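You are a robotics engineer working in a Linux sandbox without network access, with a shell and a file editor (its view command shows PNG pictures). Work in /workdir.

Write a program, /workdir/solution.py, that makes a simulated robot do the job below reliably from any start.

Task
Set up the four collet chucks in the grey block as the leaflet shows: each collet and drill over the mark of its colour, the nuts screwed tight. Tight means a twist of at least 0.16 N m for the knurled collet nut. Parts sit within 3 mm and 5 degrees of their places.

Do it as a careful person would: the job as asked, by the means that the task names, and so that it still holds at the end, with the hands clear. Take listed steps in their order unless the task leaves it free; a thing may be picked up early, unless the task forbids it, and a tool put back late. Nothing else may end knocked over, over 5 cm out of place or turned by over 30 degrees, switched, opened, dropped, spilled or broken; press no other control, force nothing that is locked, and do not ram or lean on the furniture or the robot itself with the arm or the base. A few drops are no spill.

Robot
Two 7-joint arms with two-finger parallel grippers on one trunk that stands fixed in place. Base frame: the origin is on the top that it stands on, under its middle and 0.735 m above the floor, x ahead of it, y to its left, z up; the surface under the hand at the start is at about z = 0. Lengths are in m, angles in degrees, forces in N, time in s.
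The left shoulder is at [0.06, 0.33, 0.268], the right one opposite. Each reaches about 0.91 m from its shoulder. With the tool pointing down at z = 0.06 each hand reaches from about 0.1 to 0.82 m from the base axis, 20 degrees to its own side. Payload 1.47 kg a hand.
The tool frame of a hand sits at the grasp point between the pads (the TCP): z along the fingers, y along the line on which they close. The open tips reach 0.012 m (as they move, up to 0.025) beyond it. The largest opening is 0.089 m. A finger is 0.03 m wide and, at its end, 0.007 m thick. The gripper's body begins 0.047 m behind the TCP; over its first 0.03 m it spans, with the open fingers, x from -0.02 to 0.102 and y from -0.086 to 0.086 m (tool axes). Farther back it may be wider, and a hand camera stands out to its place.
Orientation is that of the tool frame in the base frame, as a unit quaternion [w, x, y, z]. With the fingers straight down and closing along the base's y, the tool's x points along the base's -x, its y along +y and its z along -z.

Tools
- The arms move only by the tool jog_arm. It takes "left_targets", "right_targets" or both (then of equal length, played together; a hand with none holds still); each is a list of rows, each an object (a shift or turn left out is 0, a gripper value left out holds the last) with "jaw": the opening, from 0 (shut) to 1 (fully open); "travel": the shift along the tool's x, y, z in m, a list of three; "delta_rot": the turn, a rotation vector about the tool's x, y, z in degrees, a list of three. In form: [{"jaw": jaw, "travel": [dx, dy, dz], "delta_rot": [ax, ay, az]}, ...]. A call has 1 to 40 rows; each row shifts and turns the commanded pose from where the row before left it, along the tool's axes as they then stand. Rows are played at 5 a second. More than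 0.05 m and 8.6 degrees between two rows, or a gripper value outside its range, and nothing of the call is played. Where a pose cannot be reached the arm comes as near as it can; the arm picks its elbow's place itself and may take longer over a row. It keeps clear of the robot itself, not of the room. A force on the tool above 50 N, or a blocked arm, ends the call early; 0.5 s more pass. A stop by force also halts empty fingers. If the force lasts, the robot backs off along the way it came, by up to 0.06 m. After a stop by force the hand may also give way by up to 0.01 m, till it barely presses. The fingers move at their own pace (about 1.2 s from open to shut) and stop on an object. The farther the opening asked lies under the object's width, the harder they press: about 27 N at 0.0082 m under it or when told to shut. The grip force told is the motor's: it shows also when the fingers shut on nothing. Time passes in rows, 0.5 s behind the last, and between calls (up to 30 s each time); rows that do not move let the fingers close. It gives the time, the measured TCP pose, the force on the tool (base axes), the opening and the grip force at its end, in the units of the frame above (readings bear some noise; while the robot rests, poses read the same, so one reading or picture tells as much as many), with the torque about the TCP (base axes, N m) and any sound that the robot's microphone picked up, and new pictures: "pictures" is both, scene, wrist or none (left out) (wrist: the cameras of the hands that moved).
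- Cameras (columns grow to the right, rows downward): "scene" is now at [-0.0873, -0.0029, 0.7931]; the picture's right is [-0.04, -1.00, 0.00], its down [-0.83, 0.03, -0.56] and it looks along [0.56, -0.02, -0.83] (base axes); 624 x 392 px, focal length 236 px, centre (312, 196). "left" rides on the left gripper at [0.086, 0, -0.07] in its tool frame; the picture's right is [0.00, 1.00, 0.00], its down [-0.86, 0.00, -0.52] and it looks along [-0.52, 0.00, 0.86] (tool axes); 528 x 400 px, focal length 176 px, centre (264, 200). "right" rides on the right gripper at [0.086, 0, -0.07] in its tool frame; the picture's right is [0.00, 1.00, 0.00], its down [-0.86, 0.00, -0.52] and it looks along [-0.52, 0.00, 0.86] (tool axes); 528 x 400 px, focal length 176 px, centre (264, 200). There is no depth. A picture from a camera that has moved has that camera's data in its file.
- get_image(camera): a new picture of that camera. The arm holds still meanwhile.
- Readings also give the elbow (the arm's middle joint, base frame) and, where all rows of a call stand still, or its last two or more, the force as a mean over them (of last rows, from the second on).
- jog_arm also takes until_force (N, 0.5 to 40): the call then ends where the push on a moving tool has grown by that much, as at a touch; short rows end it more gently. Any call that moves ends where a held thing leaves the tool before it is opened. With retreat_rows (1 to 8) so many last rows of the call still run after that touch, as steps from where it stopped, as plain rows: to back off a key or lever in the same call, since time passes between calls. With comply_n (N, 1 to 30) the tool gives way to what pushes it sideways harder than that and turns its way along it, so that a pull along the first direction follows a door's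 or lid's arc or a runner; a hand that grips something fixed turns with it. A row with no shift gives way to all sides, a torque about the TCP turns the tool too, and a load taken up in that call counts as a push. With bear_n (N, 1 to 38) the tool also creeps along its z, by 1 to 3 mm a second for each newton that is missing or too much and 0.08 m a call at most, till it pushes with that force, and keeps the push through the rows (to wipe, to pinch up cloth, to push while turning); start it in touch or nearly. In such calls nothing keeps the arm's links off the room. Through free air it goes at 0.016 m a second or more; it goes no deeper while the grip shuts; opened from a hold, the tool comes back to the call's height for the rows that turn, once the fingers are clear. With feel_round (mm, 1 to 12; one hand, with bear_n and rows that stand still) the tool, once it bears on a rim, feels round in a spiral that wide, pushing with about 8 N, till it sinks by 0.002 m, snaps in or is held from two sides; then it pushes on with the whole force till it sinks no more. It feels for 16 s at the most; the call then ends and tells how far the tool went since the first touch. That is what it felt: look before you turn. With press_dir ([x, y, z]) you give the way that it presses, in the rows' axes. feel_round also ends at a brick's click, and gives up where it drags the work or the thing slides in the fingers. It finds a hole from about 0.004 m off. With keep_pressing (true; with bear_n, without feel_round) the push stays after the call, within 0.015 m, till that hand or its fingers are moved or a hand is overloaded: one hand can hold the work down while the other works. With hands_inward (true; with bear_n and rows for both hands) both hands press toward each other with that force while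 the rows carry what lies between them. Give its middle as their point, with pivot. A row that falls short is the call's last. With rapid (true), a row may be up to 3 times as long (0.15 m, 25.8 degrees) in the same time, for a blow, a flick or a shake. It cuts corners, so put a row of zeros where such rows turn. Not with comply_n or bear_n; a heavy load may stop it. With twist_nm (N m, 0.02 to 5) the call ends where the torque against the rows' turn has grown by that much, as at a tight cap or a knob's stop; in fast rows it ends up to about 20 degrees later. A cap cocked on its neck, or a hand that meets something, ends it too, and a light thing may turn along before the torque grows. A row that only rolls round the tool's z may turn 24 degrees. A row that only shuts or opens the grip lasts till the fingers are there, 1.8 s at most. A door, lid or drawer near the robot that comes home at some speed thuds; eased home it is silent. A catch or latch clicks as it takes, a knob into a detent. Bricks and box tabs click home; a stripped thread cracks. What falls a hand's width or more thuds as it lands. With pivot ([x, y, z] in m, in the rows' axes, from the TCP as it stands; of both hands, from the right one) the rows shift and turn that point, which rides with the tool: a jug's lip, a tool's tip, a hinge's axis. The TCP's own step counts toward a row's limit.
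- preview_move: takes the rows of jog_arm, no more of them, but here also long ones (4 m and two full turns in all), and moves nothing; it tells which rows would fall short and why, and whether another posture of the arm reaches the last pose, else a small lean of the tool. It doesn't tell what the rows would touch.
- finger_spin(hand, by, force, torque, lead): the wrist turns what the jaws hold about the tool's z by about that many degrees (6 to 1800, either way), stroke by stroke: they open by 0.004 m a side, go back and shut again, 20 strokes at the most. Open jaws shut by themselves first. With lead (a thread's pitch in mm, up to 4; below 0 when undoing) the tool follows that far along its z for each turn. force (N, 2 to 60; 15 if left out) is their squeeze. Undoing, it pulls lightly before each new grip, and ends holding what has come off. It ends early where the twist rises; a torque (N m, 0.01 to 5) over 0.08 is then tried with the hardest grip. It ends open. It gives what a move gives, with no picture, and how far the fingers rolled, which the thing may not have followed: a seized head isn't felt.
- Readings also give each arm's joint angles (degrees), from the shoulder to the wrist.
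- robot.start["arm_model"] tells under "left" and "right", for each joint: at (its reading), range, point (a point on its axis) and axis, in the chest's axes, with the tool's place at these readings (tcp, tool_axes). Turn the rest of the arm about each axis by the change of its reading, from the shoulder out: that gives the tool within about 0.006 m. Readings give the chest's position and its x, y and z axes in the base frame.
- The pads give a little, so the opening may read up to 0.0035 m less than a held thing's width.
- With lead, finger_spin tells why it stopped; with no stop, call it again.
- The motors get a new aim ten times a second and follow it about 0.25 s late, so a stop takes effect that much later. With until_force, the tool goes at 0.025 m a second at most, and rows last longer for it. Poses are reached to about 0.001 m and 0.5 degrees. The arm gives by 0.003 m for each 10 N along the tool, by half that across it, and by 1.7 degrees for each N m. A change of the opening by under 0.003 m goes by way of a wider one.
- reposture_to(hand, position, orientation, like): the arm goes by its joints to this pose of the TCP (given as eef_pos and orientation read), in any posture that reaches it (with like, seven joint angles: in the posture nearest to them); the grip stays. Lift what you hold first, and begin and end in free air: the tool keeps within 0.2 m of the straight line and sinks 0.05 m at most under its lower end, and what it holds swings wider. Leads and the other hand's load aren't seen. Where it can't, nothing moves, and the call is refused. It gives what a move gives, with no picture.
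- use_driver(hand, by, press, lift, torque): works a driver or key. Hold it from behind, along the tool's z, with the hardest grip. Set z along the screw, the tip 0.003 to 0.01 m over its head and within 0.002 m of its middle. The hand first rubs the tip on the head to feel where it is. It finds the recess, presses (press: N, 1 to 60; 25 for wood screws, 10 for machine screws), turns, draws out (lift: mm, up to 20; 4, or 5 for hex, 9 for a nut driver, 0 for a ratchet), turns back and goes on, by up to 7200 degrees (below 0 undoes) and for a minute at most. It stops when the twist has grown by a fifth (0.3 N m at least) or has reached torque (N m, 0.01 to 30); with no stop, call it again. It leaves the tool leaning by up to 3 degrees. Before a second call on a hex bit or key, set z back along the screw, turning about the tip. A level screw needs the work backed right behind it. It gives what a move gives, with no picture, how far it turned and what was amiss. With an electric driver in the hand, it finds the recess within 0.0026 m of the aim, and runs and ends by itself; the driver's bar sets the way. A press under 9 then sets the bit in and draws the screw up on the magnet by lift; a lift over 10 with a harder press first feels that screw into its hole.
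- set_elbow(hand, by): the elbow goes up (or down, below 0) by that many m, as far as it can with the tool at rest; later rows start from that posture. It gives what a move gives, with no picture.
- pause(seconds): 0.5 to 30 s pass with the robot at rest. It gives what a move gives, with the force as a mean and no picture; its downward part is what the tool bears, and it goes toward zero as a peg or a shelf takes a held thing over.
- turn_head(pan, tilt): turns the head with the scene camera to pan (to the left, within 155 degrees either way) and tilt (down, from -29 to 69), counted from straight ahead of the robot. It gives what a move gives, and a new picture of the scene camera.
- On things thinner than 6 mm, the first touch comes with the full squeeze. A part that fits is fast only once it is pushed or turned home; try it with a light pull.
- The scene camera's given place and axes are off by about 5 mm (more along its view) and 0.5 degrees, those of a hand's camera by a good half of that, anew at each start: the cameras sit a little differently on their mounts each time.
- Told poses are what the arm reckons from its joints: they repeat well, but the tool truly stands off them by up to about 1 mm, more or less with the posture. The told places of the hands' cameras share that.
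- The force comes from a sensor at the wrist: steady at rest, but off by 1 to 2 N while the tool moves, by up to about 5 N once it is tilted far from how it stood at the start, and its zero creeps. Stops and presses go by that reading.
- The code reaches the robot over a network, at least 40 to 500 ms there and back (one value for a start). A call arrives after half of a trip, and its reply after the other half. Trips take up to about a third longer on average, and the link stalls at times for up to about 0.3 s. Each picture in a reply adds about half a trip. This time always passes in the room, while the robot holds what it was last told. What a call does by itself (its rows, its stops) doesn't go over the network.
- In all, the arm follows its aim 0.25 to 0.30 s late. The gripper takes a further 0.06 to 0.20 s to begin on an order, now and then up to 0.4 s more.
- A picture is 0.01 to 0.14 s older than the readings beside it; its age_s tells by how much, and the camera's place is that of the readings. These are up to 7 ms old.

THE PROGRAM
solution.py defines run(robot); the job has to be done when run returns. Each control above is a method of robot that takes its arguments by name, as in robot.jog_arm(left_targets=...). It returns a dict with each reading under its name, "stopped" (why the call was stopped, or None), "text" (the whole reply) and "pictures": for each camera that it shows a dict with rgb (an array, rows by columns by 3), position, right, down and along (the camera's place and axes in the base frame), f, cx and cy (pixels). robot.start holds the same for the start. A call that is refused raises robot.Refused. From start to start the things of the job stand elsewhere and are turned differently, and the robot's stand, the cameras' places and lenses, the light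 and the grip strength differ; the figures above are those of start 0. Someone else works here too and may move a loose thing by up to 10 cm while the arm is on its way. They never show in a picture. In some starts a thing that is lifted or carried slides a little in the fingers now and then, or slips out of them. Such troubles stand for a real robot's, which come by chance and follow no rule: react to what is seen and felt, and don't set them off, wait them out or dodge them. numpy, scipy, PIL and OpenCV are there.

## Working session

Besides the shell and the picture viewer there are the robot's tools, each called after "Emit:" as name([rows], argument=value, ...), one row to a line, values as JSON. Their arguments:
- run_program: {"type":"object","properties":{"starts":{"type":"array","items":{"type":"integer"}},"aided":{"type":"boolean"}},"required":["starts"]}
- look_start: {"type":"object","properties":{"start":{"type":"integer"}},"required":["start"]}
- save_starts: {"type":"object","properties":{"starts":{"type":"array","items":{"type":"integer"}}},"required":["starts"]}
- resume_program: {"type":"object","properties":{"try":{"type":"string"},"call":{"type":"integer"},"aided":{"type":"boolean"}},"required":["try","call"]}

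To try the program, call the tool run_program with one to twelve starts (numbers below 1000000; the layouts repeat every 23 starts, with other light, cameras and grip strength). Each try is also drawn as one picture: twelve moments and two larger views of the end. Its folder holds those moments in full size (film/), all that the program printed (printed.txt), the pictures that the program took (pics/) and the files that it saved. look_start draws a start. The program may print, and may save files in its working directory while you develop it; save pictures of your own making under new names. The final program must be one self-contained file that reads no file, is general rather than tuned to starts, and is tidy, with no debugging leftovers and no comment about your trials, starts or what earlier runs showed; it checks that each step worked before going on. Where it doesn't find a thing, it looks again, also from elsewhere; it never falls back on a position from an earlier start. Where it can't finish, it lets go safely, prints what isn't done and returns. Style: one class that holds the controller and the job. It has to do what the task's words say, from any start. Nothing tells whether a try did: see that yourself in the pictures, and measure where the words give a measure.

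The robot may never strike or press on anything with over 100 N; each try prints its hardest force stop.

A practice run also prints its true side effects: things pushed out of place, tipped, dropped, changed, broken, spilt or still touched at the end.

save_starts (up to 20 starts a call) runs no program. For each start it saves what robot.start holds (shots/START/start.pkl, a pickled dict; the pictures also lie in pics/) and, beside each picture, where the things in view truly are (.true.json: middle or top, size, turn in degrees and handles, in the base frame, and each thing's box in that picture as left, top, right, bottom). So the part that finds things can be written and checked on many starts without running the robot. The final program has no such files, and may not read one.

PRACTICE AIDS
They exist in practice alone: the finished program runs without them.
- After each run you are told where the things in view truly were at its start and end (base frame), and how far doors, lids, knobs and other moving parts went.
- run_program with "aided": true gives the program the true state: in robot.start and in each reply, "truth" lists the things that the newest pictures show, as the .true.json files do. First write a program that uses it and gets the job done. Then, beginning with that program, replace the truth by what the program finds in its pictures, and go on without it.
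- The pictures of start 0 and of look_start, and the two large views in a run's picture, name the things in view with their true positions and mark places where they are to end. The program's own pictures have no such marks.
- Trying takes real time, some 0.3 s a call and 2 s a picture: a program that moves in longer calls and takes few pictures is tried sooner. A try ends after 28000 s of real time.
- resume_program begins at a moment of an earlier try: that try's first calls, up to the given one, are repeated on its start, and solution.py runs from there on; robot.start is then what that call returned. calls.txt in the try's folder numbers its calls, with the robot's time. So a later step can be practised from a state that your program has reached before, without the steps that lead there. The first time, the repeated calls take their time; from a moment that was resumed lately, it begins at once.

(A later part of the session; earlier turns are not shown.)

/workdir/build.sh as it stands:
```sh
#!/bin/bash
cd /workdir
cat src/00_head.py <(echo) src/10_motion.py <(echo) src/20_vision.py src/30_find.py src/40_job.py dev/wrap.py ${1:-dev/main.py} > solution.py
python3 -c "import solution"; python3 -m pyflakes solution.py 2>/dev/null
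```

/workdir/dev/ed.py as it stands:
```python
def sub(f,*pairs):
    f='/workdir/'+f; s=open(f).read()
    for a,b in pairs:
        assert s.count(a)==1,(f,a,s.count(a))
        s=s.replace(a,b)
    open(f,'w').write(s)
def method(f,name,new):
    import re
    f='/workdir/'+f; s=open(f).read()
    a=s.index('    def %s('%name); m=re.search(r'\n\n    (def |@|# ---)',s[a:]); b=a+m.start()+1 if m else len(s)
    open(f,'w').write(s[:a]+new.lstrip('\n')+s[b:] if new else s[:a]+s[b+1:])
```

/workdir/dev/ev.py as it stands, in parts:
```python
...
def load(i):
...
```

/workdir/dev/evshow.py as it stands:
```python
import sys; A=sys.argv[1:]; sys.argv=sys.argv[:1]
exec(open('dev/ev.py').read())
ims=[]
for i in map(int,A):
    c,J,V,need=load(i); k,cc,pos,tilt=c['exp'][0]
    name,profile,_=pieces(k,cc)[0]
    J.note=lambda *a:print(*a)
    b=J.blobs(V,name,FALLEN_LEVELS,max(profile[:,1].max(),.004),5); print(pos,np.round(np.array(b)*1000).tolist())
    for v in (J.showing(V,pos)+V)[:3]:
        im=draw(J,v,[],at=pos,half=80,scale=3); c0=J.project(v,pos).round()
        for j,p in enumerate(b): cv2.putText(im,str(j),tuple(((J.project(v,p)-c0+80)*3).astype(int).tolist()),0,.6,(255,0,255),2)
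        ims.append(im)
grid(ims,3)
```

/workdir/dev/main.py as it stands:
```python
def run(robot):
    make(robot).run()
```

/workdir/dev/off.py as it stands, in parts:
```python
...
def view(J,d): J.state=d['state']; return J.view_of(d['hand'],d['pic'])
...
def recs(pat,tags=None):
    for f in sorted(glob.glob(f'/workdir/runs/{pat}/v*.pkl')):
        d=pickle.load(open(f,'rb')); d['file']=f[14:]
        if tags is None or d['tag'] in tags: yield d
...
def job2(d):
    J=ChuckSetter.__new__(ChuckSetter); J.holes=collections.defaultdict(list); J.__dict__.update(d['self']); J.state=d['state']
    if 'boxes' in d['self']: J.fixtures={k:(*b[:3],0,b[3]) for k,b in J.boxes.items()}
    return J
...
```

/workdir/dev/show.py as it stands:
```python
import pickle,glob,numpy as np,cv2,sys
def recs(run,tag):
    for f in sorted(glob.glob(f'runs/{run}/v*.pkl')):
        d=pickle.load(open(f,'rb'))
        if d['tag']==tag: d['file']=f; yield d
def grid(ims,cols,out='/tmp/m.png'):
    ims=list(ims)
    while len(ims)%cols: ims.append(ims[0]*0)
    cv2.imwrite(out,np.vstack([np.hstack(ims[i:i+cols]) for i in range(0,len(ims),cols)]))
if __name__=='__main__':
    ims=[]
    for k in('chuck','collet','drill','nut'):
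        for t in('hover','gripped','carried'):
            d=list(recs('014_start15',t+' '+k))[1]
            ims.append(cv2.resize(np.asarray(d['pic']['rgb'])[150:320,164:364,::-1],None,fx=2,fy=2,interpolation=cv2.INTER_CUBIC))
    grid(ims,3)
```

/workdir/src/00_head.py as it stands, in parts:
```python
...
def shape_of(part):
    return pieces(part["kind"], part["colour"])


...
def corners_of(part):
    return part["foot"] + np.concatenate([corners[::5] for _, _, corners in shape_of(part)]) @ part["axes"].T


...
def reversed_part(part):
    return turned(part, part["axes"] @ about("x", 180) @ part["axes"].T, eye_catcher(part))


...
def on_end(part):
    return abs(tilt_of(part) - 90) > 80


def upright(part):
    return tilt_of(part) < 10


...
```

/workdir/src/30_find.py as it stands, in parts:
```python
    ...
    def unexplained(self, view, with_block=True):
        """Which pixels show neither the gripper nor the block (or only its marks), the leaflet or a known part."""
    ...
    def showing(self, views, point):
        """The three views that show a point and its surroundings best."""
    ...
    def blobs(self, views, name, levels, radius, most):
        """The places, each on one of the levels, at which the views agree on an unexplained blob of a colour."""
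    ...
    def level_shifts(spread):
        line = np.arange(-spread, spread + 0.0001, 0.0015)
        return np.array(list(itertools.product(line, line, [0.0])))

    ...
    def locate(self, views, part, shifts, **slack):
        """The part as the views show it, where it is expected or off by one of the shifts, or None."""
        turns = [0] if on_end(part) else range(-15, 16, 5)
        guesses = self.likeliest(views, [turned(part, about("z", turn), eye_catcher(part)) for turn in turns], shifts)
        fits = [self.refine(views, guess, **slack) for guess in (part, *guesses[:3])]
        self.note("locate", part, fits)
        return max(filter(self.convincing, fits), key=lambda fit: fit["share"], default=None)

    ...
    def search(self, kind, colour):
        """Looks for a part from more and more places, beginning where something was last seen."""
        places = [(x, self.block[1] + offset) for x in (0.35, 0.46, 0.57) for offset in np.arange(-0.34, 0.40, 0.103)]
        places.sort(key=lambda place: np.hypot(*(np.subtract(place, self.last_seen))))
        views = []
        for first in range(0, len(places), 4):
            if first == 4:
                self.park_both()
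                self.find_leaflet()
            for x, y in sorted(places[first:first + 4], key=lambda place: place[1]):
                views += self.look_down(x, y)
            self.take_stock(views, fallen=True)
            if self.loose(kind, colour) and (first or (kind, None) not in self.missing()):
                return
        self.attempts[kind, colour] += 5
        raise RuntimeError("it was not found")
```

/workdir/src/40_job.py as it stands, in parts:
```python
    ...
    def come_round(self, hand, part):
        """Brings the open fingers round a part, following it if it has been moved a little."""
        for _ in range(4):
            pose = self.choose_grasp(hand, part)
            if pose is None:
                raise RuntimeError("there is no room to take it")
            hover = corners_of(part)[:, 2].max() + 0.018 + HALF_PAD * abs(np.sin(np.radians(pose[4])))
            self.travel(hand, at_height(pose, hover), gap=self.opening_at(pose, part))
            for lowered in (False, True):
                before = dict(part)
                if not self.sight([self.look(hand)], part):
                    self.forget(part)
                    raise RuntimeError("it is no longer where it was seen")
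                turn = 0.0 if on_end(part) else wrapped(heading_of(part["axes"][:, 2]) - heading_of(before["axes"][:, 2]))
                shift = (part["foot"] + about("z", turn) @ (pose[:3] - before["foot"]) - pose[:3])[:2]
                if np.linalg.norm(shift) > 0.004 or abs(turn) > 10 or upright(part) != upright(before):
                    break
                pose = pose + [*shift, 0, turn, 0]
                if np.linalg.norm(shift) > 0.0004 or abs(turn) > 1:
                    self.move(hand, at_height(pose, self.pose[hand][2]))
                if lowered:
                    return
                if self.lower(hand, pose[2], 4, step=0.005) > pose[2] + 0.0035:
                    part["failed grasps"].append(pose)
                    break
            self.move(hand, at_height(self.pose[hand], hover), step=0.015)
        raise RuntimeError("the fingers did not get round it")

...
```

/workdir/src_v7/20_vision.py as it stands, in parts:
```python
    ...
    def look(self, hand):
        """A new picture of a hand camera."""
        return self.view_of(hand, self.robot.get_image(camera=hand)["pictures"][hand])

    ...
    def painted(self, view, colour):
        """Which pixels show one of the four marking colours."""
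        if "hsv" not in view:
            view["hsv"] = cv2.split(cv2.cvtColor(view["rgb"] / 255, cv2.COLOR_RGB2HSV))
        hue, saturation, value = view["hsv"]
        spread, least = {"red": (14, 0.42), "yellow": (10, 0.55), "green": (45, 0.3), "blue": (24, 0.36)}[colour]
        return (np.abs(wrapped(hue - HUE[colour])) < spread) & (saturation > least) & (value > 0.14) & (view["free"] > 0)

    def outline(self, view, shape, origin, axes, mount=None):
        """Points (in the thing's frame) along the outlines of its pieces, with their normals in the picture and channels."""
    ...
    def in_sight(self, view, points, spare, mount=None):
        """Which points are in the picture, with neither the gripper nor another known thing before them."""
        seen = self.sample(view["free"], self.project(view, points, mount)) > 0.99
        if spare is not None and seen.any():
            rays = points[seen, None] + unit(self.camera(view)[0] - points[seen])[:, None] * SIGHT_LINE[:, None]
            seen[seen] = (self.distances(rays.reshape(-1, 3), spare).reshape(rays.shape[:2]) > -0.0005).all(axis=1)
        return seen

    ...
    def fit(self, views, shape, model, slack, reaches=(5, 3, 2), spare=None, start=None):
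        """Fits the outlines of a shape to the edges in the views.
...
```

View /tmp/m.png

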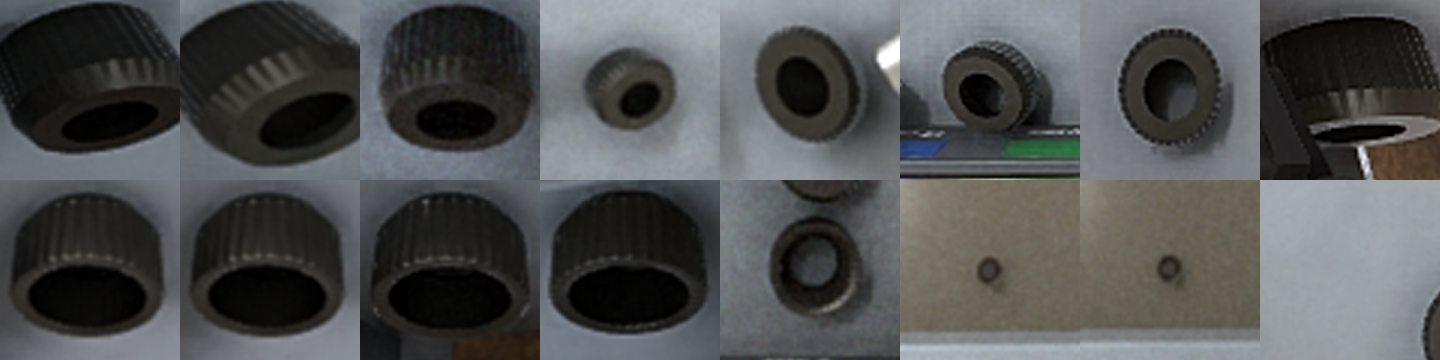

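```bash
cd /workdir && cat > /tmp/a.py <<'E'
exec(open('dev/off.py').read())
R=collections.defaultdict(list)
for run in sorted(os.listdir('runs')):
    if run<'032': continue
    for d in recs(run,['come_round']):
        J=job2(d); v=view(J,d); tip=J.pose[d['hand']]
        L=[p for p in J.parts if not p['station']]
        p=min(L,key=lambda p:np.hypot(*(corners_of(p)[:,:2].mean(0)-tip[:2])))
        at,_,_=J.outline(v,shape_of(p),p['foot'],p['axes'])
        s=J.in_sight(v,p['foot']+at@p['axes'].T,[p])
        R[p['kind'],bool(upright(p)),bool(tip[2]<corners_of(p)[:,2].max())].append((round(s.mean(),2),s.sum()))
for k in sorted(R): print(k,len(R[k]),[(float(a),int(b)) for a,b in sorted(R[k])[:8]],np.median(R[k],axis=0))
E
python3 /tmp/a.py
```

```text
('chuck', False, False) 4 [(0.9, 120), (1.0, 163), (1.0, 172), (1.0, 201)] [  1.  167.5]
('chuck', False, True) 3 [(0.99, 276), (1.0, 221), (1.0, 231)] [  1. 231.]
('chuck', True, False) 53 [(0.93, 194), (0.93, 194), (0.94, 186), (0.94, 186), (0.94, 187), (0.94, 187), (0.94, 188), (0.94, 188)] [  0.94 193.  ]
('chuck', True, True) 53 [(0.92, 246), (0.92, 246), (0.92, 246), (0.92, 251), (0.92, 251), (0.92, 253), (0.92, 254), (0.92, 254)] [  0.93 255.  ]
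('collet', False, False) 33 [(1.0, 71), (1.0, 71), (1.0, 71), (1.0, 71), (1.0, 72), (1.0, 90), (1.0, 105), (1.0, 105)] [  1. 116.]
('collet', False, True) 33 [(1.0, 94), (1.0, 95), (1.0, 95), (1.0, 95), (1.0, 96), (1.0, 115), (1.0, 134), (1.0, 135)] [  1. 136.]
('collet', True, False) 42 [(1.0, 79), (1.0, 82), (1.0, 82), (1.0, 82), (1.0, 82), (1.0, 84), (1.0, 84), (1.0, 84)] [ 1. 89.]
('collet', True, True) 40 [(1.0, 103), (1.0, 106), (1.0, 107), (1.0, 107), (1.0, 108), (1.0, 109), (1.0, 109), (1.0, 109)] [  1. 115.]
('drill', False, False) 7 [(1.0, 124), (1.0, 124), (1.0, 125), (1.0, 125), (1.0, 125), (1.0, 140), (1.0, 140)] [  1. 125.]
('drill', True, False) 54 [(0.03, 3), (0.03, 3), (0.04, 4), (0.04, 4), (0.48, 38), (0.48, 38), (0.48, 38), (0.48, 38)] [ 0.75 57.  ]
('drill', True, True) 46 [(0.72, 92), (0.73, 57), (0.73, 76), (0.73, 78), (0.73, 79), (0.73, 88), (0.73, 94), (0.73, 94)] [  0.76 105.5 ]
('nut', False, False) 9 [(0.78, 103), (0.78, 104), (0.78, 104), (0.78, 104), (0.97, 130), (1.0, 64), (1.0, 132), (1.0, 137)] [  0.97 104.  ]
('nut', False, True) 6 [(0.46, 41), (0.47, 42), (0.48, 43), (0.48, 43), (1.0, 90), (1.0, 90)] [ 0.48 43.  ]
('nut', True, False) 42 [(0.89, 103), (1.0, 107), (1.0, 107), (1.0, 108), (1.0, 108), (1.0, 110), (1.0, 110), (1.0, 110)] [  1. 114.]
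('nut', True, True) 40 [(0.91, 117), (0.93, 115), (1.0, 99), (1.0, 99), (1.0, 99), (1.0, 99), (1.0, 118), (1.0, 119)] [  1. 125.]
```

```bash
cd /workdir && python3 - <<'E'
exec(open('dev/ed.py').read())
method('src/30_find.py','sight','''
    def half_hidden(self, view, part):
        at, _, _ = self.outline(view, shape_of(part), part["foot"], part["axes"])
        return self.in_sight(view, part["foot"] + at @ part["axes"].T, [part]).mean() < 0.55

    def sight(self, views, part, from_above=True):
        """Measures a resting part anew; returns whether it still is about where it was."""
        either_way = from_above and part["kind"] == "nut" and on_end(part)
        guesses = [part, reversed_part(part)] if either_way else [part]
        fits = filter(None, (self.locate(views, guess, self.level_shifts(0.0075)) for guess in guesses))
        # A nut on its head shows fewer clear edges than one that stands right.
        found = max(fits, key=lambda fit: fit["share"] - 0.1 * upright(fit), default={})
        part.update(found)
        return bool(found)
''')
sub('src/40_job.py',("""                before = dict(part)
                if not self.sight([self.look(hand)], part):
""","""                before, view = dict(part), self.look(hand)
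                if lowered and self.half_hidden(view, part):
                    return
                if not self.sight([view], part, from_above=not lowered):
"""))
sub('src/30_find.py',("""        places = [(x, self.block[1] + offset) for x in (0.35, 0.46, 0.57) for offset in np.arange(-0.34, 0.40, 0.103)]
""","""        places = [(x, self.block[1] + offset) for x in (0.35, 0.46, 0.57) for offset in np.arange(-0.34, 0.40, 0.103)]
"""))
E
./build.sh dev/m_notight.py; timeout 560 python3 dev/ev.py 24 59 178 0 1 3 4 14 16 20 23 34 53 56 57 91 92 95 96 98 114 119 121 130 141 154 155 157 159 160 168 170 172 185
```

```text
0 ok chuck/0 e1 t0 s0.72 n130 40s
1 BAD drill/0 e234 t90 s0.45 n23 12s
3 ok collet/82 e1 t81 s0.65 n38 6s
4 ok collet/82 e1 t81 s0.76 n39 4s
14 ok collet/82 e1 t83 s0.78 n51 4s
16 MISS collet blue [ 1.08 -0.4  -0.72]/180 seen0 6s
20 BAD drill/90 e16 t90 s0.70 n47 7s
23 ok drill/90 e1 t90 s0.59 n38 10s
24 MISS chuck None [ 0.49 -0.09  0.04]/38 seen3; MISS nut None [ 0.49 -0.07  0.01]/0 seen3 54s
34 MISS drill red [0.36 0.18 0.05]/0 seen3; ok collet/180 e1 t180 s0.59 n49; MISS drill green [0.35 0.14 0.06]/0 seen3 20s
53 ok collet/82 e3 t75 s0.60 n36 4s
56 ok drill/90 e1 t91 s0.69 n52 11s
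57 ok drill/90 e1 t90 s0.70 n65 7s
59 ok chuck/41 e1 t40 s0.73 n116; MISS nut None [ 0.48 -0.07  0.01]/0 seen3 35s
91 ok drill/90 e0 t90 s0.72 n43 11s
92 ok drill/90 e1 t90 s0.76 n48; ok drill/90 e2 t90 s0.68 n57 17s
95 ok collet/82 e2 t81 s0.58 n31 4s
96 ok collet/82 e0 t82 s0.63 n39; ok collet/82 e1 t85 s0.76 n52 9s
98 ok collet/82 e1 t78 s0.71 n34; ok collet/82 e1 t81 s0.61 n32 9s
114 ok collet/180 e1 t180 s0.58 n44 4s
119 ok collet/180 e2 t180 s0.60 n48 4s
121 ok collet/180 e2 t180 s0.47 n41; ok drill/90 e3 t90 s0.63 n35 13s
130 ok drill/90 e2 t91 s0.65 n71 11s
141 MISS drill blue [0.34 0.18 0.01]/90 seen3 3s
154 ok drill/90 e1 t90 s0.64 n55 4s
155 ok collet/82 e2 t81 s0.68 n37 4s
157 ok collet/82 e2 t83 s0.70 n45 4s
159 ok collet/82 e2 t81 s0.71 n41; MISS drill blue [0.36 0.1  0.01]/90 seen3 15s
160 ok collet/82 e1 t81 s0.75 n37 5s
168 BAD drill/90 e7 t90 s0.55 n40 5s
170 ok collet/82 e1 t81 s0.61 n33 3s
172 ok collet/82 e1 t81 s0.60 n34 3s
178 MISS chuck None [ 0.49 -0.28  0.05]/0 seen0; ok collet/0 e1 t0 s0.95 n56 21s
185 ok collet/82 e2 t81 s0.67 n42 3s
```

```bash
cd /workdir && sed -i 's/half=80,scale=3/half=70,scale=2/; s/-c0+80)\*3/-c0+70)*2/; s/grid(ims,3)/grid(ims,6 if len(A)>1 else 3)/' dev/evshow.py && python3 dev/evshow.py 1 20 34 141 159 168
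```

```text
blobs band of red [0.24, 0.18, 0.07, 0.06, 0.05]
[ 0.41 -0.07  0.12] [[221.0, -122.0, 8.0], [221.0, -150.0, 8.0], [220.0, -179.0, 8.0], [445.0, -81.0, 75.0], [190.0, -150.0, 8.0]]
blobs band of green [0.44, 0.04]
[0.3  0.17 0.01] [[308.0, 172.0, 8.0], [433.0, 63.0, 56.0]]
blobs band of red [0.1, 0.05]
[0.36 0.18 0.05] [[443.0, -181.0, 56.0], [443.0, -151.0, 56.0]]
blobs band of blue []
[0.34 0.18 0.01] []
blobs yellow [0.27]
[0.41 0.36 0.01] [[400.0, 359.0, 22.0]]
blobs band of red [0.18]
[ 0.34 -0.03  0.  ] [[350.0, -25.0, 8.0]]
```

View /tmp/m.png

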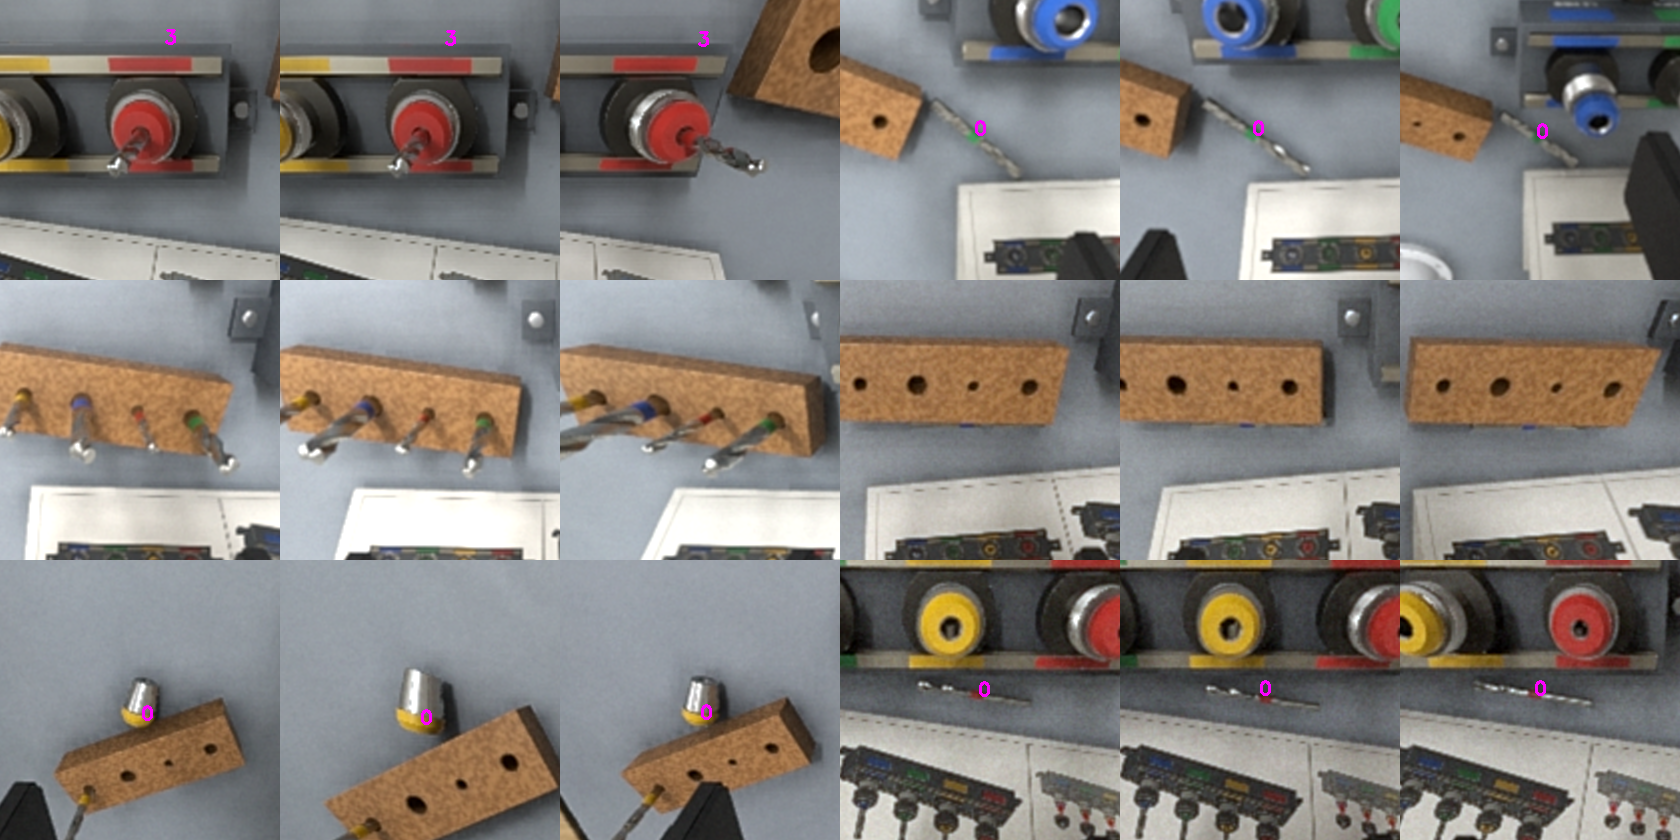

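```bash
cd /workdir && cat > /tmp/a.py <<'E'
import sys; sys.argv=sys.argv[:1]
exec(open('dev/ev.py').read())
c,J,V,need=load(34); print(J.leaflet[0],[(p['kind'],p['colour'],p['foot']) for p in J.parts if p['kind']=='drill'])
pos=c['exp'][0][2]; ims=[]
for v in J.showing(V,pos):
    u=J.unexplained(v); im=(v['rgb'][...,::-1]*(0.5+0.5*u[...,None])).clip(0,255).astype(np.uint8); im[J.painted(v,'red')]=(255,0,255); im[J.painted(v,'green')]=(0,255,0); ims.append(im)
grid(ims,3)
J.note=lambda *a:print(*a)
print(J.blobs(V,'band of red',[0.048],.004,4),J.blobs(V,'band of green',[0.048],.004,4))
E
python3 /tmp/a.py
```

```text
[ 0.24 -0.01  0.27] [('drill', 'yellow', array([0.37, 0.25, 0.  ])), ('drill', 'blue', array([0.36, 0.22, 0.01]))]
blobs band of red []
blobs band of green [0.09]
[] [array([0.22, 0.19, 0.05])]
```

View /tmp/m.png

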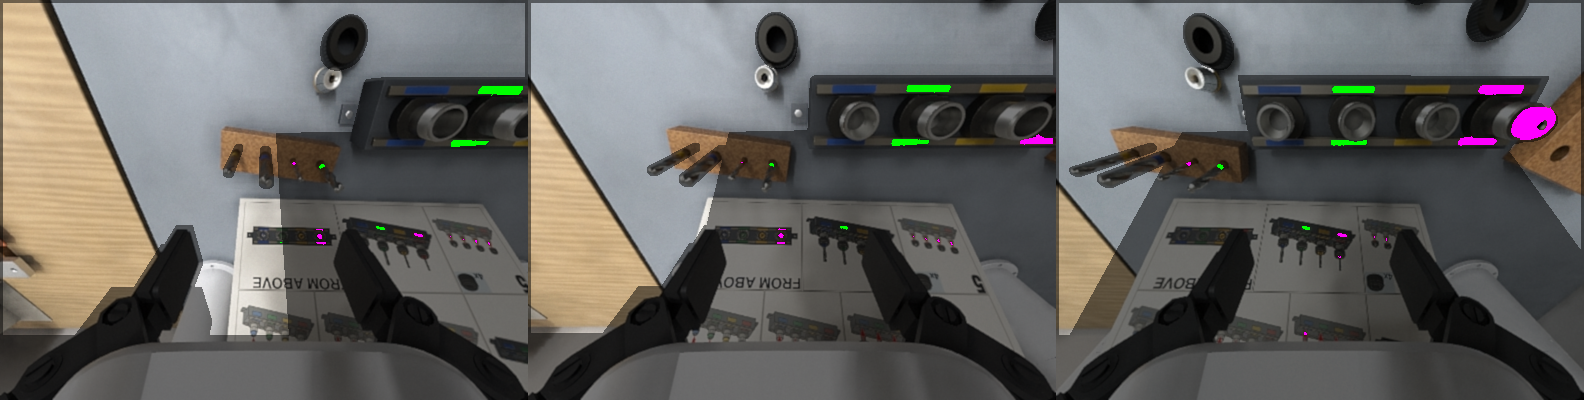

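```bash
cd /workdir && rm -rf runs/012_* runs/014_* runs/016_* runs/017_* runs/018_* && ./build.sh dev/main.py
```

```text
(no output)
```

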